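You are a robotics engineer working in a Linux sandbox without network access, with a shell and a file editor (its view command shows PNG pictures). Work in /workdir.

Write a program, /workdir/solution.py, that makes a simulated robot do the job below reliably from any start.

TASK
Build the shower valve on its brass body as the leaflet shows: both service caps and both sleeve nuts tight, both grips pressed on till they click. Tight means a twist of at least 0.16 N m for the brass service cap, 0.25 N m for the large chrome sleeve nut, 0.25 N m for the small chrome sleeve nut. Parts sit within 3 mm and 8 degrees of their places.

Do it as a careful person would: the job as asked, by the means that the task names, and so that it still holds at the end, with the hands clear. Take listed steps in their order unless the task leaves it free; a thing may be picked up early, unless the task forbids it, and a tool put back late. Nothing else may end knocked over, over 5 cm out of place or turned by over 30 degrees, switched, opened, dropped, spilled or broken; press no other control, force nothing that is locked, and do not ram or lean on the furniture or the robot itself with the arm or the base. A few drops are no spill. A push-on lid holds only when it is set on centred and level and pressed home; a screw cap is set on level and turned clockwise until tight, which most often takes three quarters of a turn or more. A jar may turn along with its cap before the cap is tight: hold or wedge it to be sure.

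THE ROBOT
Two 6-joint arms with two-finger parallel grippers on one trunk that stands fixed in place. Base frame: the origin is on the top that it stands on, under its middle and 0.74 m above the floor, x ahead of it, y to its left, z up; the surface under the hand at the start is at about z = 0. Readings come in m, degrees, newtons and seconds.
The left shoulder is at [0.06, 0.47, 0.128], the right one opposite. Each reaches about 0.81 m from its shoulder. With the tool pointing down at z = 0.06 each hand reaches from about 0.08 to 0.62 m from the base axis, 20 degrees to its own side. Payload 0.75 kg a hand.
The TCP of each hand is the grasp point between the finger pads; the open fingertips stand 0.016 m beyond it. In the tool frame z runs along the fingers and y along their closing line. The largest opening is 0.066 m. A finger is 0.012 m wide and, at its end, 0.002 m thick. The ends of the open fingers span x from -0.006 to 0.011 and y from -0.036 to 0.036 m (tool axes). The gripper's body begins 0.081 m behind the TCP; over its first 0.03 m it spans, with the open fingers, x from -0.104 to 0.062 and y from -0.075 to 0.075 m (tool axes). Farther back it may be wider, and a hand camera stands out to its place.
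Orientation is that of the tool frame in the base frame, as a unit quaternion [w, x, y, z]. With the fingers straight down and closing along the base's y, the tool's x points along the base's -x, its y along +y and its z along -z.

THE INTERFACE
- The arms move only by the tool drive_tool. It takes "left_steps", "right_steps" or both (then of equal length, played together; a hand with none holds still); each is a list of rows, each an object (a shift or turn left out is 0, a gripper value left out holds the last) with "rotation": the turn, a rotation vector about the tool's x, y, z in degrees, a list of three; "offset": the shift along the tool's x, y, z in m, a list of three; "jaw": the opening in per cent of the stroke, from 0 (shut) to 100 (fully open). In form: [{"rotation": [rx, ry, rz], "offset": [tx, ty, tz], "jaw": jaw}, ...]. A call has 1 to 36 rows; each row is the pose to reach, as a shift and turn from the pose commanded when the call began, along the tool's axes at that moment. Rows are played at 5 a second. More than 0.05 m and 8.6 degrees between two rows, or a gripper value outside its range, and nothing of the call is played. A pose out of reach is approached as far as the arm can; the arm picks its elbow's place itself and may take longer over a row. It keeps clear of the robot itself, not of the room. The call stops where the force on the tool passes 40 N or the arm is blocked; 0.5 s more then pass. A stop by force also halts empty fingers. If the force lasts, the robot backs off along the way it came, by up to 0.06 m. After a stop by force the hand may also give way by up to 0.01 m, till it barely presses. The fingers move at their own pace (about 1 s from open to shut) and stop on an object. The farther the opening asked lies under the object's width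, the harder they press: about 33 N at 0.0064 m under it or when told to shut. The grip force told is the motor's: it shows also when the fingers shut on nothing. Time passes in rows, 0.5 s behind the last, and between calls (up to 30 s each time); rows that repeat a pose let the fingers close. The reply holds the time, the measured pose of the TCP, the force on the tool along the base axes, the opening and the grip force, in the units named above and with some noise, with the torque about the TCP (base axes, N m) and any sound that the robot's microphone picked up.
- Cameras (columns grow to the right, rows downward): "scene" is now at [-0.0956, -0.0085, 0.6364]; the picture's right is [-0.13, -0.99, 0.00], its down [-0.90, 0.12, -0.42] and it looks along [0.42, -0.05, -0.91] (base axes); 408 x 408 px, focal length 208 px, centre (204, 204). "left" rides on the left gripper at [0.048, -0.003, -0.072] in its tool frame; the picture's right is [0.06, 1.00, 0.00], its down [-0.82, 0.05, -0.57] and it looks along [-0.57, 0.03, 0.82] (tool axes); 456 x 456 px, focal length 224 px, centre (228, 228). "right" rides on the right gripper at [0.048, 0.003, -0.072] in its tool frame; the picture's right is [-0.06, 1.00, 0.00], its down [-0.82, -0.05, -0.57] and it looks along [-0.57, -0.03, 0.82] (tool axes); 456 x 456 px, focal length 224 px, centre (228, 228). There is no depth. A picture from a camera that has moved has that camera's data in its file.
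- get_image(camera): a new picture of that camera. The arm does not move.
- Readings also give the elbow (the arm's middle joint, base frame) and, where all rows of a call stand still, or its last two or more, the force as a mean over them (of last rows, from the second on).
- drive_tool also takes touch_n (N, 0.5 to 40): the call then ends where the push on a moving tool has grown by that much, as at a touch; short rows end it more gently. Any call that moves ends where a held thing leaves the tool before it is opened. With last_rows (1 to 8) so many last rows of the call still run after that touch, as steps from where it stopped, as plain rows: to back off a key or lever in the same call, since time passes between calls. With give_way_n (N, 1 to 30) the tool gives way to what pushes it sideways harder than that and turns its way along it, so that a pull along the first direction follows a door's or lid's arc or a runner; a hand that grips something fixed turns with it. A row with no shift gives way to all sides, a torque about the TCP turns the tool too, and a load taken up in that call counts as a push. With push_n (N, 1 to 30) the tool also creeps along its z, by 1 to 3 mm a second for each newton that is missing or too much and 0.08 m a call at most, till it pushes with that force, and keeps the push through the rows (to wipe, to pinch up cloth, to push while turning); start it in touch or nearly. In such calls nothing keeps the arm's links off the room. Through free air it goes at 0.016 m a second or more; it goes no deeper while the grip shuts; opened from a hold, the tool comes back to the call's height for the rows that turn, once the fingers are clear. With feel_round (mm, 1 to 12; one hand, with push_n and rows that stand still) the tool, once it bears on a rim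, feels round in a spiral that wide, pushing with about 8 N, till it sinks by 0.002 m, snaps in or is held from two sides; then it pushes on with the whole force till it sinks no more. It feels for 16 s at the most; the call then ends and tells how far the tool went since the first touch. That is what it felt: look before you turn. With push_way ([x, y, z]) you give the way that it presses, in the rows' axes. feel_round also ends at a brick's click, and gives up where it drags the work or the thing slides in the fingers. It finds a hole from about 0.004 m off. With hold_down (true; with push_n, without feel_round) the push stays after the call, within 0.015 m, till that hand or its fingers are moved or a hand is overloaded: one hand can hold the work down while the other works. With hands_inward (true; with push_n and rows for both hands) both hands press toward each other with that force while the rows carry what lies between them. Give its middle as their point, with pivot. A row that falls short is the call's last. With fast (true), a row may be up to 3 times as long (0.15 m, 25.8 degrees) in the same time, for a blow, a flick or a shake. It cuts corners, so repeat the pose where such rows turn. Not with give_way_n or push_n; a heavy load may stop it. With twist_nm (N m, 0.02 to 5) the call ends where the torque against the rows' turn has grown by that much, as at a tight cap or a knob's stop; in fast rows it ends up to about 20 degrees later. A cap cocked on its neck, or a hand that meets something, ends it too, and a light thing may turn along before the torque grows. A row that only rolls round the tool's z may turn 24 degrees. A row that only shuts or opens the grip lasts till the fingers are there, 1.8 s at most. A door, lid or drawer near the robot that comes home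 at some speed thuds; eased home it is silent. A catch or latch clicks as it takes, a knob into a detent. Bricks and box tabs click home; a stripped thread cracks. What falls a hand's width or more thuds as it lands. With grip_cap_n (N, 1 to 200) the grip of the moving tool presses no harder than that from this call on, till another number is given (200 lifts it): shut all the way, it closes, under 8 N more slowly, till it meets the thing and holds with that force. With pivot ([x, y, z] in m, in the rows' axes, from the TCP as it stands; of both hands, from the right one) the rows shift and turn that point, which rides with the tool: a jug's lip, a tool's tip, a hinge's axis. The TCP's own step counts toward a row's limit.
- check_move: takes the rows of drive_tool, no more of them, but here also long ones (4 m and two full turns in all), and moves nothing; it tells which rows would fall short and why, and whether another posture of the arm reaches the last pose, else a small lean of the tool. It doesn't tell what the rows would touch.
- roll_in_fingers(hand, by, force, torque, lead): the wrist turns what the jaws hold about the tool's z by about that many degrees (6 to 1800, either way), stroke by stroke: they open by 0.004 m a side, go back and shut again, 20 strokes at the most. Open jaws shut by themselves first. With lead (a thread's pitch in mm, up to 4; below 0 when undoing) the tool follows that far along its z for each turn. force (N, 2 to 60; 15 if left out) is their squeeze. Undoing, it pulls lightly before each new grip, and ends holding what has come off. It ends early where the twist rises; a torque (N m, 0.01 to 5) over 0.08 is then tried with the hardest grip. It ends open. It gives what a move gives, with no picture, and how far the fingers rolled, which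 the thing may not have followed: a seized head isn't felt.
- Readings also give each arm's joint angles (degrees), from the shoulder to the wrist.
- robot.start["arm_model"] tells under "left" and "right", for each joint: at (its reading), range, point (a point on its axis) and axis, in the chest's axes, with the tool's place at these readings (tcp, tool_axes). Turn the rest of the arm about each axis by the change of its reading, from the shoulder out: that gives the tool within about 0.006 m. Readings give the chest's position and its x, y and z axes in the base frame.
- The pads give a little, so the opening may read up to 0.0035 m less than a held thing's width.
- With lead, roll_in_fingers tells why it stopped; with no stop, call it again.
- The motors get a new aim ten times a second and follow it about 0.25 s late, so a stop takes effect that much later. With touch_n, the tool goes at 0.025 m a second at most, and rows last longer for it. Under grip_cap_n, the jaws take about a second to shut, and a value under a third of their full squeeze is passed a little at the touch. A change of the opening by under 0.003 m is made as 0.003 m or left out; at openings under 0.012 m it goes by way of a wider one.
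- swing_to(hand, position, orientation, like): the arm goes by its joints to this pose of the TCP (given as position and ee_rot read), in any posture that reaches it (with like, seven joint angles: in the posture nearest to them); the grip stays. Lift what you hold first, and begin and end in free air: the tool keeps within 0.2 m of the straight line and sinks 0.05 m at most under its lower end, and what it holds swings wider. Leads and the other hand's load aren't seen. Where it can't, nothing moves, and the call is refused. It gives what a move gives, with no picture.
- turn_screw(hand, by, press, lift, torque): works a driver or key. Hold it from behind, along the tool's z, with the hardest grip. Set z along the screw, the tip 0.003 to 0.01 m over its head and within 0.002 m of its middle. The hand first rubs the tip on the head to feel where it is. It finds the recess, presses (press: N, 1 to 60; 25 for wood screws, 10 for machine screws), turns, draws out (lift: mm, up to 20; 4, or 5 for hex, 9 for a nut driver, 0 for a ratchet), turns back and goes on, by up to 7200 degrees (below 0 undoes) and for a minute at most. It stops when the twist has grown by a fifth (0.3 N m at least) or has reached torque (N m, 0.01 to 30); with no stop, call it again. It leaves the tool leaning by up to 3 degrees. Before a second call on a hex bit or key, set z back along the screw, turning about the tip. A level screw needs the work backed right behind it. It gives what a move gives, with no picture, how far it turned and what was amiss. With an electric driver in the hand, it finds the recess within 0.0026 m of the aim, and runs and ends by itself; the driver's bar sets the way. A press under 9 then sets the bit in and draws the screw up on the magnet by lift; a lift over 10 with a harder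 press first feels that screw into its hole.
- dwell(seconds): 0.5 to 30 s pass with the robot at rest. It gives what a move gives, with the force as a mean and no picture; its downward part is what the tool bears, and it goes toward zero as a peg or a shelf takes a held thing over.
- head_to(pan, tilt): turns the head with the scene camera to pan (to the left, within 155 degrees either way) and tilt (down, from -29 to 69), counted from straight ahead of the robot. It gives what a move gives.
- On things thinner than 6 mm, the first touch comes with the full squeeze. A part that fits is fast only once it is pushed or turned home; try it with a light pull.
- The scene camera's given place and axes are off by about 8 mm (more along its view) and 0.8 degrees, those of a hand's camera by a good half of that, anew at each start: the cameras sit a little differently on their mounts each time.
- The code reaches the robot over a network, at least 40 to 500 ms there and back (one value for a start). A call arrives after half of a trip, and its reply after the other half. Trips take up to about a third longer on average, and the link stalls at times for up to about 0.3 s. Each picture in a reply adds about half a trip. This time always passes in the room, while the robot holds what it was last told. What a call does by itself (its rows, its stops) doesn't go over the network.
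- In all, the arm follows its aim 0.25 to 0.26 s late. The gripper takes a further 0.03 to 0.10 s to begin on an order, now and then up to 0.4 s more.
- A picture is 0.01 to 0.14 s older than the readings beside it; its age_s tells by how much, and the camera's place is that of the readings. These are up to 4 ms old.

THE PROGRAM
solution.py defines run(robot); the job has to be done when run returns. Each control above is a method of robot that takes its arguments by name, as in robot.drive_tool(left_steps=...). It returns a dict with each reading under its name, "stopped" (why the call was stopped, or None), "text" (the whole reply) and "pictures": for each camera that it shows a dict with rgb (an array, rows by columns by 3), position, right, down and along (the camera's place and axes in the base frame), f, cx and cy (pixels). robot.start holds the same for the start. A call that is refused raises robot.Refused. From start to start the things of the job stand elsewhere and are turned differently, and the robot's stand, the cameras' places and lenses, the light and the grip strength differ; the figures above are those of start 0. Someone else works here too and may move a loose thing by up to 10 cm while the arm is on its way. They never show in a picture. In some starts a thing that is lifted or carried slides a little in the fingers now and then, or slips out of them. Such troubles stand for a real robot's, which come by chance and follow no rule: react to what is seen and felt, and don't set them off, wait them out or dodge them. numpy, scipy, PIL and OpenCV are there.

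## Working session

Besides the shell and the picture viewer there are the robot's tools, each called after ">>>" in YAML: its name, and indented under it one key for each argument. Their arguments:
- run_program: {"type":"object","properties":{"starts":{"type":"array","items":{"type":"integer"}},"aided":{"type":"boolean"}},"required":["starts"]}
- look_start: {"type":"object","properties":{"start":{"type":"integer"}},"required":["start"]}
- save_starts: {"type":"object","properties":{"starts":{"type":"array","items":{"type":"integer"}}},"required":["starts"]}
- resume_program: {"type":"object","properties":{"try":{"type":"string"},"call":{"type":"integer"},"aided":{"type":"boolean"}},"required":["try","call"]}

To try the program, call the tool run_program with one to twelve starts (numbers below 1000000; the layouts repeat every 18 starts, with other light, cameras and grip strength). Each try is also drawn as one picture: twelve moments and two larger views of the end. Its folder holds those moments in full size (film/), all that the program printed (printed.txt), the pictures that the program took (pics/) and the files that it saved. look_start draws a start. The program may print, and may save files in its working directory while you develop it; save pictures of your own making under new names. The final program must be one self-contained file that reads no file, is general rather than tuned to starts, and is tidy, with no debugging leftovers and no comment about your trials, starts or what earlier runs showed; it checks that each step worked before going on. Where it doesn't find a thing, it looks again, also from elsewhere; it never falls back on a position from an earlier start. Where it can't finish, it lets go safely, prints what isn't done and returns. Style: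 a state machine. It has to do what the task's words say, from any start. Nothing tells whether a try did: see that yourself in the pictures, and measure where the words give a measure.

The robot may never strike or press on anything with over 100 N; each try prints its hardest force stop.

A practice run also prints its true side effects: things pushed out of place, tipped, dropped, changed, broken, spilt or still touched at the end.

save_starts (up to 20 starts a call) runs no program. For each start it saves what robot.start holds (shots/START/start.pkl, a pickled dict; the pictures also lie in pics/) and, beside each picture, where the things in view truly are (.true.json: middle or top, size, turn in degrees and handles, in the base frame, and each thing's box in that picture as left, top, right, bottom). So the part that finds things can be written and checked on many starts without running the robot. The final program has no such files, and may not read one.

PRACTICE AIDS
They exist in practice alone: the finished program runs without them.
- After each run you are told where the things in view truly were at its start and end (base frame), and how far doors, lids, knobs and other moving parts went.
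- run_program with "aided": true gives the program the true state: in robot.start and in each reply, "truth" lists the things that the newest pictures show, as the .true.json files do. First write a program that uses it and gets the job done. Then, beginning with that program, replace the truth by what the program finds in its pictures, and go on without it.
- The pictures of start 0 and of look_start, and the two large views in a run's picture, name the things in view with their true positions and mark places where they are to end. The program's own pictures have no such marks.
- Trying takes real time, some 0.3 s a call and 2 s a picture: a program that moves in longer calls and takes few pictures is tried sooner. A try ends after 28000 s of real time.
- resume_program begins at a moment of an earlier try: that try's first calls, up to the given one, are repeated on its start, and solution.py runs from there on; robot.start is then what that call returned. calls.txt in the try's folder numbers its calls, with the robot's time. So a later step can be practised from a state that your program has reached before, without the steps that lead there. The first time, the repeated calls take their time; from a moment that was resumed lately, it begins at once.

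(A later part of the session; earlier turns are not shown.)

```bash
cd /workdir && cat src/a_geometry.py src/b_board.py
```

```text
from collections import Counter
from contextlib import suppress
from copy import copy
from functools import cache, cached_property

import cv2
import numpy as np
from scipy.spatial.transform import Rotation

MM = 0.001
DEG = np.pi / 180
UP = np.array([0.0, 0.0, 1.0])


class Trouble(Exception):
    """A step did not work out."""


# --------------------------------------------------------------------------
# Geometry. Poses are 4 x 4 matrices; lengths are metres, angles radians.
# --------------------------------------------------------------------------

def rot_z(angle):
    c, s = np.cos(angle), np.sin(angle)
    return np.array([[c, -s, 0], [s, c, 0], [0, 0, 1]])


def rot_y(angle):
    c, s = np.cos(angle), np.sin(angle)
    return np.array([[c, 0, s], [0, 1, 0], [-s, 0, c]])


def turn(vector):
    return cv2.Rodrigues(np.asarray(vector, float))[0]


def turn_vector(rotation):
    return Rotation.from_matrix(rotation).as_rotvec()


def pose(position=(0, 0, 0), rotation=None):
    matrix = np.eye(4)
    matrix[:3, 3] = position
    if rotation is not None:
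        matrix[:3, :3] = rotation
    return matrix


def inverse(matrix):
    return pose(-matrix[:3, :3].T @ matrix[:3, 3], matrix[:3, :3].T)


def apply(matrix, points):
    return np.asarray(points) @ matrix[:3, :3].T + matrix[:3, 3]


def nudged(matrix, change):
    """The pose shifted by change[:3] and turned about its origin by change[3:]."""
    return pose(matrix[:3, 3] + change[:3], turn(change[3:]) @ matrix[:3, :3])


def difference(target, origin):
    """The change that takes origin to target; the reverse of nudged."""
    return np.r_[target[:3, 3] - origin[:3, 3], turn_vector(target[:3, :3] @ origin[:3, :3].T)]


def raised(matrix, height):
    return pose(matrix[:3, 3] + height * UP, matrix[:3, :3])


def line(start, end, step):
    """The poses after start on the straight way to end."""
    change = difference(end, start)
    count = int(norm(change[:3]) / step) + 1
    return [nudged(start, change * k / count) for k in range(1, count + 1)]


def eased(poses):
    """The poses after the first, with the last step taken ever more slowly."""
    before = poses[max(len(poses) - 2, 0)]
    step = difference(poses[-1], before)
    return poses[1:-1] + [nudged(before, share * step) for share in (0.5, 0.75, 0.88, 0.95, 1)]


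def norm(vector):
    return float(np.linalg.norm(vector))


def unit(vectors):
    return vectors / (np.linalg.norm(vectors, axis=-1, keepdims=True) + 1e-12)


def turn_between(start, end):
    """The smallest rotation that takes one direction to another."""
    axis = np.cross(start, end)
    return turn(unit(axis) * np.arctan2(norm(axis), np.dot(start, end)))


def grid(xs, ys, z=0.0):
    return np.stack(np.meshgrid(xs, ys, [z], indexing="ij"), -1)[:, :, 0]


def slopes(function, size, step=1e-6):
    """The value of a function at zero and its Jacobian there."""
    value = function(np.zeros(size))
    return value, np.stack([(function(step * e) - value) / step for e in np.eye(size)], -1)


# --------------------------------------------------------------------------
# Kinematics of one arm, with its six moving joints.
# --------------------------------------------------------------------------

UPPER_ARM = np.array([0.05955, 0.0, 0.3])
FOREARM = 0.3
WRIST_TO_TCP = 0.1997
ELBOW_OFFSET = np.arctan2(UPPER_ARM[0], UPPER_ARM[2])
WRIST_REACH = 0.598
JOINT_LOW = np.array([-170, -98, 15, -80, 8, -170]) * DEG
JOINT_HIGH = np.array([170, 66, 168, 80, 122, 170]) * DEG
ROLL_LIMIT = 160 * DEG


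def forward(joints, shoulder):
    upper = rot_z(joints[0]) @ rot_y(joints[1])
    fore = upper @ rot_y(joints[2])
    tool = fore @ rot_z(joints[3]) @ rot_y(joints[4]) @ rot_z(joints[5])
    return pose(shoulder + upper @ UPPER_ARM + FOREARM * fore[:, 2] + WRIST_TO_TCP * tool[:, 2], tool)


def solve_joints(tool, shoulder):
    """Elbow-up joint angles; the elbow is straight if the pose is out of reach."""
    wrist = tool[:3, 3] - WRIST_TO_TCP * tool[:3, 2] - shoulder
    heading = np.arctan2(wrist[1], wrist[0])
    upper = norm(UPPER_ARM)
    bend = np.arccos(np.clip((wrist @ wrist - upper ** 2 - FOREARM ** 2) / (2 * upper * FOREARM), -1, 1))
    lift = (np.arctan2(norm(wrist[:2]), wrist[2]) - ELBOW_OFFSET
            - np.arctan2(FOREARM * np.sin(bend), upper + FOREARM * np.cos(bend)))
    elbow = bend + ELBOW_OFFSET
    hand = (rot_z(heading) @ rot_y(lift + elbow)).T @ tool[:3, :3]
    return np.array([heading, lift, elbow, np.arctan2(hand[1, 2], hand[0, 2]),
                     np.arccos(np.clip(hand[2, 2], -1, 1)), np.arctan2(hand[2, 1], -hand[2, 0])])


def gravity_load(joints):
    """Rough torques of the arm's own weight on the shoulder, elbow and wrist joints."""
    fore = joints[1] + joints[2]
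    tool_out = np.sin(fore) * np.cos(joints[4]) + np.cos(fore) * np.cos(joints[3]) * np.sin(joints[4])
    roll = -0.62 * np.sin(fore) * np.sin(joints[3]) * np.sin(joints[4])
    elbow = 3.35 * np.sin(fore) + 0.62 * tool_out
    return np.array([elbow + 6.05 * np.sin(joints[1] + ELBOW_OFFSET), elbow, roll, 0.62 * tool_out])


# --------------------------------------------------------------------------
# Pictures and the valve body in them. The body's frame lies on the table
# under the thermostat port, x toward the flow port and y toward HOT.
# --------------------------------------------------------------------------

BOARD_X = (-45 * MM, 140 * MM)
BOARD_Y = 115 * MM
BOARD_TOP = 12 * MM
BOARD_BEVEL = 1.1 * MM
LABEL_X = (-38.7 * MM, -23 * MM)
LABEL_Y = (50.2 * MM, 89.7 * MM)
MAT_TINT = np.array([0.735, 0.855, 1.0])
BOARD_EDGE, HOT_EDGE, COLD_EDGE, BORE_EDGE = range(4)
EDGE_CHANNELS = np.array([[1, 0, -1], [1, -1, 0], [-1, 0, 1], [-0.5, -0.5, 0]])


class Port:
    """A threaded socket on the body: its place, the edge of its bore and its outer radius."""

    def __init__(self, x, y, edge_height, bore, outer):
        self.place = np.array([x, y, 0.0]) * MM
        self.edge_height = edge_height * MM
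        self.bore = bore * MM
        self.outer = outer * MM


PORTS = {
    "hot": Port(0, 70, 60.4, 8.15, 11.6),
    "cold": Port(0, -70, 60.4, 8.15, 11.6),
    "thermostat": Port(0, 0, 70.1, 15.9, 20.8),
    "flow": Port(84.8, 0, 66.6, 12.55, 16.6),
}


class Picture:
    """A picture, white-balanced on the blue mat, and the pose of its camera."""

    def __init__(self, data, tint=None):
        raw = np.asarray(data["rgb"], np.float32)
        colours = raw[::3, ::3].reshape(-1, 3)
        red, blue = colours[:, 0], colours[:, 2]
        mat = colours[(blue > 45) & (blue < 200) & (red < 0.94 * blue) & (red > 0.5 * blue)]
        if len(mat) > 1500 or tint is None:
            tint = np.median(mat / mat[:, 2:], 0) if len(mat) else MAT_TINT
        self.tint = tint
        self.rgb = raw * (MAT_TINT / tint * tint[1] / MAT_TINT[1]).astype(np.float32)
        self.level = float(np.median(mat[:, 1]) / MAT_TINT[1]) if len(mat) > 300 else 110.0
        self.size = np.array(raw.shape[1::-1])
        self.focal = data["f"]
        self.centre = np.array([data["cx"], data["cy"]]) - 0.5
        axes = np.stack([data["right"], data["down"], data["along"]], 1)
        self.camera = pose(data["position"], Rotation.from_matrix(axes).as_matrix())
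        self.fingers = np.zeros(raw.shape[:2], bool)

    @cached_property
    def classes(self):
        return likeness(self.rgb, self.level)

    def project(self, points, camera=None):
        camera = self.camera if camera is None else camera
        local = (points - camera[:3, 3]) @ camera[:3, :3]
        return self.centre + self.focal * local[..., :2] / np.maximum(local[..., 2:], 1e-4)

    def rays(self, pixels):
        flat = (np.asarray(pixels, float) - self.centre) / self.focal
        return flat @ self.camera[:3, :2].T + self.camera[:3, 2]

    def scale(self, point):
        """Pixels to the metre at a point."""
        return self.focal / norm(point - self.camera[:3, 3])

    def shows(self, pixels, margin=3):
        return ((pixels > margin) & (pixels < self.size - 1 - margin)).all(-1)


def sample(image, pixels):
    """Interpolated values at a two-dimensional array of pixel positions."""
    pixels = np.clip(pixels, -9, 9999).astype(np.float32)
    return cv2.remap(image, pixels[..., 0], pixels[..., 1], cv2.INTER_LINEAR)


def is_wood(colour):
    red, green, blue = np.moveaxis(colour + 3, -1, 0)
    return (red > 1.25 * blue) & (red < 3.3 * blue) & (red < 1.7 * green) & (red > 35)


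def is_warm(colour):
    red, green, blue = np.moveaxis(colour + 3, -1, 0)
    return (red > 1.25 * blue) & (red < 1.9 * green) & (red > 40)


def is_mat(colour):
    red, green, blue = np.moveaxis(colour + 3, -1, 0)
    return (blue > 1.08 * red) & (blue > 25) & (blue > green)


class EdgeSearch:
    """Colour profiles across expected edges, in half-pixel steps from inside to outside."""

    def __init__(self, image, pixels, normals, reach):
        self.pixels, self.normals = pixels, normals
        steps = np.arange(-reach - 3, reach + 3.01, 0.5)
        along = normals[:, None, ::-1] * [1, -1]
        across = pixels[:, None] + steps[None, :, None] * normals[:, None]
        self.profile = sum(sample(image, across + k * along) for k in (-1, 0, 1)) / 3
        self.steps = steps[6:-6]
        self.inside, self.outside = self.profile[:, 2:-10], self.profile[:, 10:-2]
        p = self.profile
        self.drop = (p[:, 4:-8] + p[:, 5:-7] - p[:, 7:-5] - p[:, 8:-4]) / 2

    def best(self, strength, allowed):
        """The strongest allowed edge of each profile: its pixel position and strength."""
        peak = np.zeros(strength.shape, bool)
        peak[:, 1:-1] = (strength[:, 1:-1] >= strength[:, :-2]) & (strength[:, 1:-1] > strength[:, 2:])
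        score = np.where(allowed & peak, strength, 0)
        row, i = np.arange(len(score)), np.clip(score.argmax(1), 1, score.shape[1] - 2)
        before, top, after = strength[row, i - 1], strength[row, i], strength[row, i + 1]
        shift = np.clip((before - after) / np.minimum(before - 2 * top + after, -1e-6), -1, 1)
        return self.pixels + (self.steps[i] + 0.25 * shift)[:, None] * self.normals, score[row, i]


def image_normals(picture, camera, points, tangents, outward):
    """Pixel positions of points on edges, and the edges' outward normals in the picture."""
    pixels = picture.project(points, camera)
    along = unit(picture.project(points + 1e-4 * tangents, camera) - pixels)
    normals = along[:, ::-1] * [1, -1]
    side = ((picture.project(points + 1e-4 * outward, camera) - pixels) * normals).sum(1)
    return pixels, normals * np.where(side < 0, -1, 1)[:, None]


def robust_fit(misses, prior_offset, prior_sigma, scale, noise):
    """Gauss-Newton on pixel misses with a prior. Gives the change and the misses' information."""
    size = len(prior_sigma)
    value, jacobian = slopes(misses, size)
    stiffness = np.diag(1 / np.asarray(prior_sigma) ** 2)
    change = np.zeros(size)
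    for width in (4 * scale, 2 * scale, scale, scale, scale):
        weight = 1 / (1 + ((value + jacobian @ change) / width) ** 2) / noise ** 2
        information = jacobian.T @ (jacobian * weight[:, None])
        change = -np.linalg.solve(information + stiffness, jacobian.T @ (value * weight) + stiffness @ prior_offset)
    return change, information


def rectangle_edges(xs, ys, height, kind, counts, inset):
    rows = []
    for axis, count in enumerate(counts):
        ends = (ys, xs)[axis]
        for sign, level in zip((-1, 1), (xs, ys)[axis]):
            side = np.zeros((count, 7))
            side[:, axis], side[:, 2], side[:, 3 + axis], side[:, 6] = level, height, sign, kind
            side[:, 1 - axis] = np.linspace(ends[0] + inset, ends[1] - inset, count)
            rows.append(side)
    return np.vstack(rows)


def body_edges(eye, open_ports):
    """Points on the body's edges as seen from eye: position, outward direction and kind."""
    board = rectangle_edges(BOARD_X, (-BOARD_Y, BOARD_Y), BOARD_TOP - BOARD_BEVEL, BOARD_EDGE, (50, 44), 7 * MM)
    board[((eye - board[:, :3]) * board[:, 3:6]).sum(1) > 0, 2] = BOARD_BEVEL
    edges = [board,
             rectangle_edges(LABEL_X, LABEL_Y, BOARD_TOP, HOT_EDGE, (12, 6), 3 * MM),
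             rectangle_edges(LABEL_X, (-LABEL_Y[1], -LABEL_Y[0]), BOARD_TOP, COLD_EDGE, (12, 6), 3 * MM)]
    angles = np.arange(20) * np.pi / 10
    ring = np.c_[np.cos(angles), np.sin(angles), 0 * angles]
    for port in (PORTS[name] for name in open_ports):
        edges.append(np.c_[port.place + port.edge_height * UP + port.bore * ring, ring, np.full(20, BORE_EDGE)])
    return np.vstack(edges)


def track_body(picture, camera, sigma, reaches, open_ports=()):
    """Refines a camera's pose in the body's frame. Gives it, its information and the count of edges."""
    start, information, count = camera, np.zeros((6, 6)), 0
    for reach in reaches:
        edges = body_edges(camera[:3, 3], open_ports if reach <= 3 else ())
        points, outward, kind = edges[:, :3], edges[:, 3:6], edges[:, 6:].astype(int)
        pixels, normals = image_normals(picture, camera, points, np.cross(UP, outward), outward)
        search = EdgeSearch(picture.rgb, pixels, normals, reach)
        inside, outside = search.inside + 3, search.outside
        allowed = np.select(
            [kind == BOARD_EDGE, kind == HOT_EDGE, kind == COLD_EDGE],
            [is_wood(inside) & is_mat(outside),
             (inside[..., 0] > 1.8 * inside[..., 1]) & is_wood(outside),
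             (inside[..., 2] > 1.2 * inside[..., 0]) & is_wood(outside)],
            is_warm(outside) & (inside[..., 0] > 1.3 * inside[..., 2]) & (inside[..., 1] < 0.7 * outside[..., 1]))
        found, strength = search.best((search.drop * EDGE_CHANNELS[kind]).sum(2), allowed)
        good = (strength > 8) & picture.shows(found)
        if good.sum() < 12:
            return start, np.zeros((6, 6)), 0

        def misses(change):
            return ((picture.project(points[good], nudged(camera, change)) - found[good]) * normals[good]).sum(1)

        change, information = robust_fit(misses, difference(camera, start), sigma, max(0.3, reach / 8), 0.5)
        count = int((np.abs(misses(change)) < 0.5).sum())
        camera = nudged(camera, change)
    return camera, information, count


def best_footprint(picture, evidence, height, inside, xs, ys, yaws, extent):
    """The table pose of a shape, given by inside(points, growth), that the evidence fits best."""
    cell = 2 * MM
    half = int(extent / cell)
    table = grid(np.arange(xs[0] - half * cell, xs[1] + half * cell, cell),
                 np.arange(ys[0] - half * cell, ys[1] + half * cell, cell), height)
    top_view = sample(evidence.astype(np.float32), picture.project(table))
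    local = grid(np.arange(-half, half + 1) * cell, np.arange(-half, half + 1) * cell)
    results = []
    for yaw in yaws:
        turned = local @ rot_z(yaw)
        template = (2.0 * inside(turned, 0) - inside(turned, 15 * MM)).astype(np.float32)
        score = cv2.matchTemplate(top_view, template, cv2.TM_CCORR) / np.abs(template).sum()
        i, j = np.unravel_index(score.argmax(), score.shape)
        results.append((score[i, j], pose(table[i + half, j + half] * [1, 1, 0], rot_z(yaw))))
    return max(results, key=lambda result: result[0])


def locate_board(picture, near=None):
    """The body's rough pose from the wood and brass in a picture, or None."""
    def inside(points, growth):
        x, y = points[..., 0], points[..., 1]
        return (x > BOARD_X[0] - growth) & (x < BOARD_X[1] + growth) & (np.abs(y) < BOARD_Y + growth)

    xs, ys, yaws = (0.1, 0.45), (-0.3, 0.3), np.arange(-30, 31, 3) * DEG
    if near is not None:
        xs, ys = near[:2, 3:] + [-0.07, 0.07]
        yaws = np.arctan2(near[1, 0], near[0, 0]) + np.arange(-10, 11, 2) * DEG
    evidence = 1.0 * is_warm(picture.rgb) - is_mat(picture.rgb)
    score, body = best_footprint(picture, evidence, BOARD_TOP, inside, xs, ys, yaws, 0.23)
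    return body if score > 0.4 else None


LEAFLET_HALF_WIDTH = 0.21
LEAFLET_DEPTH = 0.195
LEAFLET_HEIGHT = 0.265
LEAFLET_SLOPE = 1.58


def locate_leaflet(pictures, near, spread):
    """The pose of the middle of the leaflet's lower edge, within spread (x, y, yaw) of a pose; or None."""
    along, up = np.linspace(-1, 1, 29) * LEAFLET_HALF_WIDTH, np.linspace(0.008, 0.07, 8)
    rim = [[0.005, y, 0.008] for y in along] + [[z / LEAFLET_SLOPE, s * 0.204, z] for z in up for s in (-1, 1)]
    beside = [[-0.008, y, 0] for y in along] + [[z / LEAFLET_SLOPE, s * 0.224, z] for z in up for s in (-1, 1)]
    xs, ys, yaws = (np.arange(-width, width, step) for width, step in zip(spread, (3 * MM, 5 * MM, 1.5 * DEG)))
    places = apply(near, grid(xs, ys)).reshape(-1, 1, 3)
    turns = [near[:3, :3] @ rot_z(yaw) for yaw in yaws]
    scores = np.zeros((len(turns), len(places)))
    for picture in pictures:
        mat = is_mat(picture.rgb)
        paper = ~mat & (picture.rgb.min(2) > 0.95 * picture.level)
        evidence = np.where(picture.fingers, 0, 1.0 * paper - mat).astype(np.float32)
        for score, turned in zip(scores, turns):
            for sign, points in ((1, rim), (-1, beside)):
                score += sign * sample(evidence, picture.project(places + np.array(points) @ turned.T)).mean(1)
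    i, j = np.unravel_index(scores.argmax(), scores.shape)
    return pose(places[j, 0], turns[i]) if scores[i, j] > 0.9 else None


# --------------------------------------------------------------------------
# The fingers in a hand camera's picture.
# --------------------------------------------------------------------------

FULL_OPENING = 66 * MM
FINGERTIP = 16 * MM
FINGER_OUTLINE = np.array([[13.87, 13.26, -9], [9.4, 0.2, 16.36], [-0.72, 0.02, 16.0], [-9.91, 2.56, -9]]) * MM
FINGER_HULL = np.array([[9.8, 0, 16.6], [-1.2, 0, 16.3], [9.8, 2.5, 16.6], [14.5, 14, -9], [-10.5, 2, -9],
                        [22, 35, -50], [24, 48, -58], [-34, 6, -75], [-20, 70, -75]]) * MM


def finger_mask(picture, growth):
    """The pixels that the fingers cover, and those up to growth pixels from them."""
    mask = np.zeros(picture.rgb.shape[:2], np.uint8)
    for side in (-1, 1):
        pixels = picture.project((FINGER_HULL + [0, picture.opening / 2, 0]) * [1, side, 1], picture.mount)
        cv2.fillConvexPoly(mask, cv2.convexHull(pixels.round().astype(np.int32)), 1)
    return cv2.dilate(mask, np.ones((2 * growth + 1,) * 2)) > 0


def behind_fingers(picture, points, pixels):
    """Which points the fingers hide; they hide nothing that lies between them."""
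    column, row = np.moveaxis(np.clip(pixels.round().astype(int), 0, picture.size - 1), -1, 0)
    aside = np.abs(apply(picture.mount @ inverse(picture.camera), points)[..., 1]) - picture.opening / 2
    return picture.fingers[row, column] & (aside > -1.5 * MM)


def finger_edges(opening):
    """Points on the outline of both fingertips in the tool's frame, with tangents and outward directions."""
    points, tangents, outward = [], [], []
    for side in (-1, 1):
        corners = (FINGER_OUTLINE + [0, opening / 2, 0]) * [1, side, 1]
        for i, first, last, count, out in ((0, 0, 0.9, 14, 1), (1, 0.2, 0.8, 6, 0), (2, 0.1, 1, 14, 0)):
            step = corners[i + 1] - corners[i]
            points.append(corners[i] + step * np.linspace(first, last, count)[:, None])
            tangents.append(np.tile(unit(step), (count, 1)))
            outward.append(np.tile([1.0, 0, 0] if out else [0, -side, 0.0], (count, 1)))
    return np.vstack(points), np.vstack(tangents), np.vstack(outward)


def measure_fingers(pictures, mount):
    """The camera's pose in the tool's frame from the open fingers, with its information, or None."""
    picture = pictures[0]
    bright = np.percentile([p.rgb.max(2) for p in pictures], 75, axis=0).astype(np.float32)
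    points, tangents, outward = finger_edges(FULL_OPENING)
    normals = image_normals(picture, mount, points, tangents, outward)[1]
    clipped = cv2.GaussianBlur(np.minimum(bright, 80), (0, 0), 1.5)
    span = np.arange(-16, 16.1, 1.0) * MM
    shifts = np.vstack([grid(span, span, z).reshape(-1, 3) for z in span[::4]])
    pixels = picture.project(points - shifts[:, None], mount)
    contrast = (sample(clipped, pixels + 2.5 * normals) - sample(clipped, pixels - 2.5 * normals)).mean(1)
    camera = nudged(mount, np.r_[shifts[contrast.argmax()], 0, 0, 0])
    for reach in (5, 3, 2):
        search = EdgeSearch(bright, *image_normals(picture, camera, points, tangents, outward), reach)
        found, strength = search.best(-search.drop, search.inside < 55)
        good = strength > 12
        if good.sum() < 35:
            return None

        def misses(change):
            return ((picture.project(points, nudged(camera, change)) - found) * search.normals).sum(1)[good]

        change, information = robust_fit(misses, difference(camera, mount), [0.01] * 3 + [DEG] * 3, 0.4, 0.6)
        camera = nudged(camera, change)
    return camera, information
```

```bash
cd /workdir && cat src/c_parts.py src/c_spot.py
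```

```text
# --------------------------------------------------------------------------
# The loose parts. Each is a stack of cylinders; its frame lies in the middle
# of its foot, with z along its axis.
# --------------------------------------------------------------------------

BACKGROUND, GREEN, RED, BLUE, BRASS, WHITE, BLACK, GREY, CHROME = range(9)
UPRIGHT, LYING, INVERTED = range(3)


class Kind:
    """A kind of part. Tiers are (foot, top, radius, colour of the side, colour of the ends), in mm.

    The keys are the tiers that are easiest to spot from above when it is upright, lying and inverted.
    """

    def __init__(self, name, keys, tiers):
        self.name, self.keys = name, keys
        tiers = np.array(tiers, float)
        self.foot, self.top, self.radii = tiers[:, :3].T * MM
        self.colours = tiers[:, 3:].astype(int)
        self.height, self.radius = self.top.max(), self.radii.max()
        slope = np.arctan2(self.radius - self.radii[0], self.foot[self.radii.argmax()])
        self.tilts = (0.0, np.pi / 2 - slope, np.pi)

    def resting(self, tilt, under=(1, 0, 0)):
        """Its pose on the table, middle over the origin, tilted toward a given side of it."""
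        rotation = rot_y(tilt) @ rot_z(-np.arctan2(under[1], under[0]))
        lowest = (np.array([self.foot, self.top]) * np.cos(tilt) - self.radii * np.sin(tilt)).min()
        return pose([*(-self.height / 2 * rotation[:2, 2]), -lowest], rotation)

    def distance(self, points):
        """How far points in the part's frame are at least from it."""
        radius, height = np.linalg.norm(points[..., :2], axis=-1, keepdims=True), points[..., 2:]
        return np.maximum(radius - self.radii, np.maximum(self.foot - height, height - self.top)).min(-1)

    def edges(self, eye):
        """Points on the rims and on the sides' outlines, with their tangents and outward directions."""
        points, tangents, outward = [], [], []
        for foot, top, radius in zip(self.foot, self.top, self.radii):
            angles = np.linspace(0, 2 * np.pi, int(12 + radius / (0.6 * MM)), endpoint=False)
            ring = np.c_[np.cos(angles), np.sin(angles), 0 * angles]
            for level in (top,) if top - foot < MM else (foot, top):
                points.append(radius * ring + level * UP)
                tangents.append(np.cross(UP, ring))
                outward.append(ring)
            levels = np.arange(foot + MM, top - 0.5 * MM, 2 * MM)
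            if norm(eye[:2]) > 1.3 * radius and len(levels):
                for angle in np.arctan2(eye[1], eye[0]) + np.array([-1, 1]) * np.arccos(radius / norm(eye[:2])):
                    out = np.tile([np.cos(angle), np.sin(angle), 0], (len(levels), 1))
                    points.append(radius * out + levels[:, None] * UP)
                    tangents.append(0 * out + UP)
                    outward.append(out)
        return np.vstack(points), np.vstack(tangents), np.vstack(outward)


KINDS = {kind.name: kind for kind in (
    Kind("strainer", (2, 2, 0), [(0, 2, 7.5, BLACK, BLACK), (2, 23, 7.5, GREY, GREY), (23, 30, 7.8, BLACK, BLACK)]),
    Kind("check valve", (1, 1, 1), [(0, 18, 5.55, WHITE, WHITE), (18, 28, 7.8, GREEN, GREEN)]),
    Kind("service cap", (0, 0, 0), [(0, 32.5, 15.4, BRASS, BRASS), (32.5, 34, 7, BRASS, BRASS), (-0.05, 0, 11.8, BLACK, BLACK)]),
    Kind("thermostat cartridge", (4, 4), [
        (0, 8, 15.5, BRASS, BRASS), (8, 18, 15.5, GREY, GREY), (18, 28.5, 15.5, BRASS, BRASS),
        (28.5, 32.3, 19.5, BRASS, BRASS), (32.3, 47, 12.5, WHITE, WHITE), (47, 66, 4.5, BRASS, BRASS)]),
    Kind("flow cartridge", (4, 4), [
        (0, 8, 12, BLUE, BLUE), (8, 15, 12, GREY, GREY), (15, 25, 12, BLUE, BLUE),
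        (25, 28.7, 15.5, BLUE, BLUE), (28.7, 39, 9.7, WHITE, WHITE), (39, 58, 4, BRASS, BRASS)]),
    Kind("large nut", (1, 0, 2), [(0, 22, 25.3, CHROME, CHROME), (22, 22.05, 13, BLACK, BLACK), (-0.05, 0, 21, BLACK, BLACK)]),
    Kind("small nut", (1, 0, 2), [(0, 22, 21.3, CHROME, CHROME), (22, 22.05, 10.3, BLACK, BLACK), (-0.05, 0, 17, BLACK, BLACK)]),
    Kind("stop ring", (0, 0), [(0, 9, 19.85, RED, RED), (9, 9.05, 12.8, BACKGROUND, BACKGROUND)]),
    Kind("temperature grip", (1, 0, 0), [(0, 27.5, 22.5, CHROME, CHROME), (27.5, 28, 15.6, RED, RED), (-0.05, 0, 5, BLACK, BLACK)]),
    Kind("flow grip", (1, 0, 0), [(0, 27.5, 18.5, CHROME, CHROME), (27.5, 28, 12.2, BLACK, BLACK), (-0.05, 0, 4.5, BLACK, BLACK)]),
)}


class Part:
    """A part and its pose: on the table, on the body or, while it is held, in the tool's frame."""

    def __init__(self, kind, place):
        self.kind, self.pose = kind, place
        self.score, self.weight = 0.0, 0.0
        self.studied = False

    @property
    def belief(self):
        return self.score * self.weight / (self.weight + 3)

    def absorb(self, seen):
        """Takes in a sighting; near and recent ones count most."""
        self.weight = 0.75 * self.weight + seen.weight
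        share = seen.weight / self.weight
        self.score += share * (seen.score - self.score)
        if seen.score > LIKELY:
            self.pose = nudged(self.pose, share * difference(seen.pose, self.pose))

    def repeats(self, other):
        return (self.kind is other.kind and norm(self.middle - other.middle) < 6 * MM
                and self.pose[:3, 2] @ other.pose[:3, 2] > np.cos(20 * DEG))

    def overlaps(self, other):
        def pierces(first, second):
            axis = apply(inverse(second.pose) @ first.pose, np.linspace(0.1, 0.9, 5)[:, None] * first.kind.height * UP)
            return second.kind.distance(axis).min() < 0.7 * min(first.kind.radii[0], first.kind.height / 2)

        return norm(self.middle - other.middle) < 70 * MM and (pierces(self, other) or pierces(other, self))

    @property
    def middle(self):
        return apply(self.pose, self.kind.height / 2 * UP)

    @property
    def way(self):
        return UPRIGHT if self.pose[2, 2] > 0.8 else INVERTED if self.pose[2, 2] < -0.8 else LYING

    @property
    def top(self):
        return self.outline()[:, 2].max()

    @property
    def bottom(self):
        return self.outline()[:, 2].min()

    def outline(self):
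        angles = np.arange(8) * np.pi / 4
        rim = self.kind.radius * np.c_[np.cos(angles), np.sin(angles), 0 * angles]
        return apply(self.pose, np.vstack([rim, rim + self.kind.height * UP]))

    def cast(self, eye, rays):
        """The colours and distances that rays from eye meet. Chrome is white where it mirrors what is above."""
        kind, eye, rays = self.kind, apply(inverse(self.pose), eye), rays @ self.pose[:3, :3]
        square = (rays[..., :2] ** 2).sum(-1, keepdims=True) + 1e-12
        middle = -(rays[..., :2] @ eye[:2, None]) / square
        half = middle ** 2 - (eye[:2] @ eye[:2] - kind.radii ** 2) / square
        root = np.sqrt(np.maximum(half, 0))
        ends = [(level - eye[2]) / (rays[..., 2:] + 1e-12) for level in (kind.foot, kind.top)]
        enter = np.maximum(middle - root, np.minimum(*ends))
        distances = np.where((half > 0) & (enter < np.minimum(middle + root, np.maximum(*ends))), enter, np.inf)
        tier, distance = distances.argmin(-1), distances.min(-1)
        on_end = np.take_along_axis(enter > middle - root, tier[..., None], -1)
        colours = kind.colours[tier, 1 * on_end[..., 0]]
        normals = np.where(on_end, UP, unit((eye + np.minimum(distance, 9)[..., None] * rays) * [1, 1, 0]))
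        mirrored = rays - 2 * (rays * normals).sum(-1, keepdims=True) * normals
        colours = np.where(colours == CHROME, np.where(mirrored @ self.pose[2, :3] > 0, WHITE, GREY), colours)
        return np.where(np.isfinite(distance), colours, BACKGROUND), distance


def ramp(value, low, high):
    return np.clip((value - low) / (high - low), 0, 1)


def likeness(colour, level):
    """How much colours look like each class, from 0 to 1. Level is the brightness of the mat."""
    red, green, blue = np.moveaxis(np.log(colour + 8), -1, 0)
    light = np.maximum(np.maximum(red, green), blue) - np.log(level + 8)
    warm = red - blue
    plain = ramp(np.abs(red - green), 0.4, 0.25) * ramp(np.abs(green - blue), 0.4, 0.25)
    classes = np.zeros(colour.shape[:-1] + (8,), np.float32)
    classes[..., GREEN] = ramp(green - np.maximum(red, blue), 0.05, 0.25)
    classes[..., RED] = ramp(red - np.maximum(green, blue), 0.5, 0.8)
    classes[..., BLUE] = ramp(-warm, 0.55, 0.9)
    classes[..., BRASS] = ramp(green - blue - 0.3 * light, 0.4, 0.75) * ramp(warm, 0.25, 0.5) * ramp(np.abs(red - green - 0.4), 0.45, 0.3)
    classes[..., WHITE] = plain * ramp(warm, -0.17, -0.05) * ramp(light, -0.6, -0.2)
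    classes[..., BLACK] = ramp(light - 2 * np.minimum(warm, 0), -0.5, -1.1) * ramp(warm, 0.6, 0.35)
    classes[..., GREY] = plain * ramp(warm, -0.03, -0.15) * ramp(light, -1.5, -0.9)
    wood = ramp(np.abs(warm - 0.65), 0.4, 0.25) * ramp(red - green, 0.42, 0.32)
    classes[..., BACKGROUND] = np.maximum(classes[..., GREY], wood)
    return classes


def part_edges(picture, part):
    """The edges that the part should show in the picture, and the colours on both their sides."""
    eye, to_part = picture.camera[:3, 3], inverse(part.pose)
    points, tangents, outward = part.kind.edges(apply(to_part, eye))
    pixels, normals = image_normals(picture, to_part @ picture.camera, points, tangents, outward)
    near, far = (np.stack([part.cast(eye, picture.rays(pixels + side * gap * normals))[0] for side in (-1, 1)], 1)
                 for gap in (0.15, 2.0))
    plain = np.isin(near, (BACKGROUND, GREY))
    placed = apply(part.pose, points)
    keep = (part.cast(eye, placed - eye)[1] > 0.995) & (near[:, 0] != near[:, 1]) & ~plain.all(1) & (near == far).all(1)
    keep &= picture.shows(pixels) & ~behind_fingers(picture, placed, pixels)
    return points[keep], pixels[keep], normals[keep], near[keep]


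def find_edges(picture, part, reach):
    """Points on the part's edges, their pixels and normals in the picture, and which of them were found."""
    points, pixels, normals, colours = part_edges(picture, part)
    if not len(points):
        return points, pixels, normals, np.zeros(0, bool)
    search = EdgeSearch(picture.rgb, pixels, normals, reach)
    sides = likeness(np.stack([search.inside, search.outside]), picture.level)
    match = np.ones(search.drop.shape[:2])
    for side in (0, 1):
        colour = colours[:, side, None, None]
        change = np.take_along_axis(sides[side] - sides[1 - side], colour, 2)[..., 0]
        match = np.minimum(match, np.where(np.isin(colour[..., 0], (BACKGROUND, GREY)), 1, change))
    found, strength = search.best(np.linalg.norm(search.drop, axis=2), match > 0.25)
    return points, found, normals, strength > 6


def edge_misses(picture, place, edges, shift=0):
    """By how many pixels the edges that were found miss those of a part in a place."""
    points, found, normals, good = edges
    return ((picture.project(apply(place, points)) + shift - found) * normals).sum(1)[good]


def fit_part(pictures, part, sigma, reaches, slop=1e-3):
    """Refines a part's pose on its edges in some pictures, each of which may be shifted by slop pixels."""
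    to_foot = pose(-part.kind.height / 2 * UP)
    start = frame = part.pose @ inverse(to_foot)
    views, shifts = [copy(picture) for picture in pictures], np.zeros((len(pictures), 2))
    for reach in reaches:
        edges = [find_edges(view, Part(part.kind, frame @ to_foot), reach) for view in views]
        if sum(good.sum() for *_, good in edges) < 8:
            return part.pose

        def misses(change):
            moved = nudged(frame, change[:6]) @ to_foot
            return np.concatenate([edge_misses(view, moved, found, shift)
                                   for view, found, shift in zip(views, edges, change[6:].reshape(-1, 2))])

        change, _ = robust_fit(misses, np.r_[difference(frame, start), shifts.ravel()],
                               np.r_[sigma, [slop] * shifts.size], max(0.4, reach / 6), 1.0)
        frame, shifts = nudged(frame, change[:6]), shifts + change[6:].reshape(-1, 2)
        for view, picture, shift in zip(views, pictures, shifts):
            view.centre = picture.centre + shift
    return frame @ to_foot


# --------------------------------------------------------------------------
# Finding the loose things in a hand camera's picture.
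# --------------------------------------------------------------------------

SIGHT_RANGE = 0.45
SURE, LIKELY, UNLIKE = 0.55, 0.4, 0.22
TABLE_SIGMA = [10 * MM, 10 * MM, 1e-6, 1e-5, 1e-5, 15 * DEG]
NEAR_SIGMA = [10 * MM, 10 * MM, 2 * MM, 1e-5, 1e-5, 15 * DEG]
SHIFT_SIGMA = [0.5 * MM] * 2 + [1e-6] * 4
FREE_SIGMA = [10 * MM] * 3 + [15 * DEG] * 3
HOLDER_BOX = np.array([[-50, -22, 0], [50, 22, 14]]) * MM


def patch(picture, part):
    """Rays in and round a part's outline, what it should show on them, what they do show, and which are in view."""
    corners = picture.project(part.outline())
    low, high = corners.min(0), corners.max(0)
    rim = max(0.15 * (high - low).min(), 3)
    pixels = grid(*np.linspace(low - rim, high + rim, 30).T)[..., :2]
    eye, rays = picture.camera[:3, 3], picture.rays(pixels)
    colours, distance = part.cast(eye, rays)
    column, row = np.clip(pixels.round().astype(int), 0, picture.size - 1).transpose(2, 0, 1)
    visible = picture.shows(pixels, 0) & ~behind_fingers(picture, eye + rays * np.minimum(distance, 1)[..., None], pixels)
    return rays, colours, distance, picture.classes[row, column], visible & ((high - low).max() < 400)


def resemblance(picture, part):
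    """How well the colours in and around a part's outline agree with it, up to 1; None if it is out of view."""
    _, colours, _, classes, visible = patch(picture, part)
    inside = colours != BACKGROUND
    near = visible & (cv2.dilate(inside.astype(np.uint8), np.ones((7, 7))) > 0) & (colours != GREY)
    colours, classes = colours[near], classes[near]
    counts = np.bincount(colours, minlength=8)
    if (visible & inside).sum() < 0.7 * inside.sum() or np.count_nonzero(counts) < 2:
        return None
    scores = [classes[colours == c, c].mean() - classes[colours != c, c or GREY].mean() for c in np.flatnonzero(counts)]
    return float(np.exp(np.average(np.log(np.maximum(scores, 0.08)), weights=counts[counts > 0] ** 0.5)))


def shows_among(picture, part, others):
    """By how much a picture agrees better with a part among these others than with the others alone."""
    rays, colours, distance, classes, visible = patch(picture, part)
    behind, depths = map(np.array, zip(*(other.cast(picture.camera[:3, 3], rays) for other in others)))
    behind = np.take_along_axis(behind, depths.argmin(0)[None], 0)[0]
    telling = visible & (distance < depths.min(0)) & (colours != behind) & ~np.isin(colours, (BACKGROUND, GREY))
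    telling = cv2.erode(telling.astype(np.uint8), np.ones((3, 3))) > 0
    present, absent = (np.take_along_axis(classes, which[..., None], -1)[telling] for which in (colours, behind))
    return float((present - absent).sum() / (telling.sum() + 10))


def key_spots(picture, kind, way, floor):
    """Where the picture shows a disc like the kind's key tier: the poses that it may have there, for each spot."""
    cell, key, rest = 2 * MM, kind.keys[way], kind.resting(kind.tilts[way])
    centre = apply(rest, (kind.foot[key] + kind.top[key]) / 2 * UP)
    colour = kind.colours[key, int(way != LYING)]
    span = np.arange(-0.36, 0.36, cell)
    table = picture.camera[:3, 3] * [1, 1, 0] + grid(span, span, floor + centre[2])
    evidence = np.where(picture.fingers, 0, picture.classes[..., WHITE if colour == CHROME else colour])
    radius = np.linalg.norm(grid(np.arange(-16, 17), np.arange(-16, 17)), axis=2) * cell
    disc, rim = radius < kind.radii[key], np.abs(radius - kind.radii[key] - 4 * MM) < 2.5 * MM
    response = cv2.filter2D(sample(evidence, picture.project(table)), -1, disc / disc.sum() - rim / rim.sum())
    yaws = np.arange(0, 360, 15 if way == LYING else 360) * DEG
    return [[pose(spot, rot_z(yaw)) @ pose(-centre) @ rest for yaw in yaws]
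            for spot in table[(response > 0.25) & (response == cv2.dilate(response, np.ones((9, 9))))]]


def merit(picture, part):
    """How well a picture bears out a part by its colours and by its edges, up to 1."""
    play = 0.8 * max(1, MM * picture.scale(part.middle))
    edges = find_edges(picture, part, np.ceil(play + 1))
    share = (np.abs(edge_misses(picture, part.pose, edges)) < play).sum() / (len(edges[0]) + 1)
    return float(np.sqrt((resemblance(picture, part) or 0) * max(share, 0.05)))


def examine(picture, part, sigma=TABLE_SIGMA):
    """The part as this picture shows it near its place, with its merit as its score; None if it is out of view."""
    if resemblance(picture, part) is None:
        return None
    reach = np.clip(np.ceil(6 * MM * picture.scale(part.middle)), 5, 12)
    choices = [Part(part.kind, place) for place in (fit_part([picture], part, sigma, (reach, 4, 3, 2)), part.pose)]
    for choice in choices:
        choice.score, choice.weight = merit(picture, choice), (picture.scale(choice.middle) / picture.focal) ** 2
    return max(choices, key=lambda choice: choice.score)


def locate_holder(picture, body):
    """The pose of the wooden holder, or None."""
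    def inside(points, growth):
        return (np.abs(points[..., :2]) < HOLDER_BOX[1, :2] + growth).all(-1)

    evidence = np.where(picture.fingers, 0.0, 1.0 * is_wood(picture.rgb) - is_mat(picture.rgb))
    xs, ys = picture.camera[:2, 3:] + [-0.25, 0.25]
    score, holder = best_footprint(picture, evidence, 10 * MM, inside, xs, ys, np.arange(0, 180, 10) * DEG, 0.08)
    return holder if score > 0.65 and norm(holder[:3, 3] - apply(body, [0.05, 0, 0])) > 0.11 else None
```

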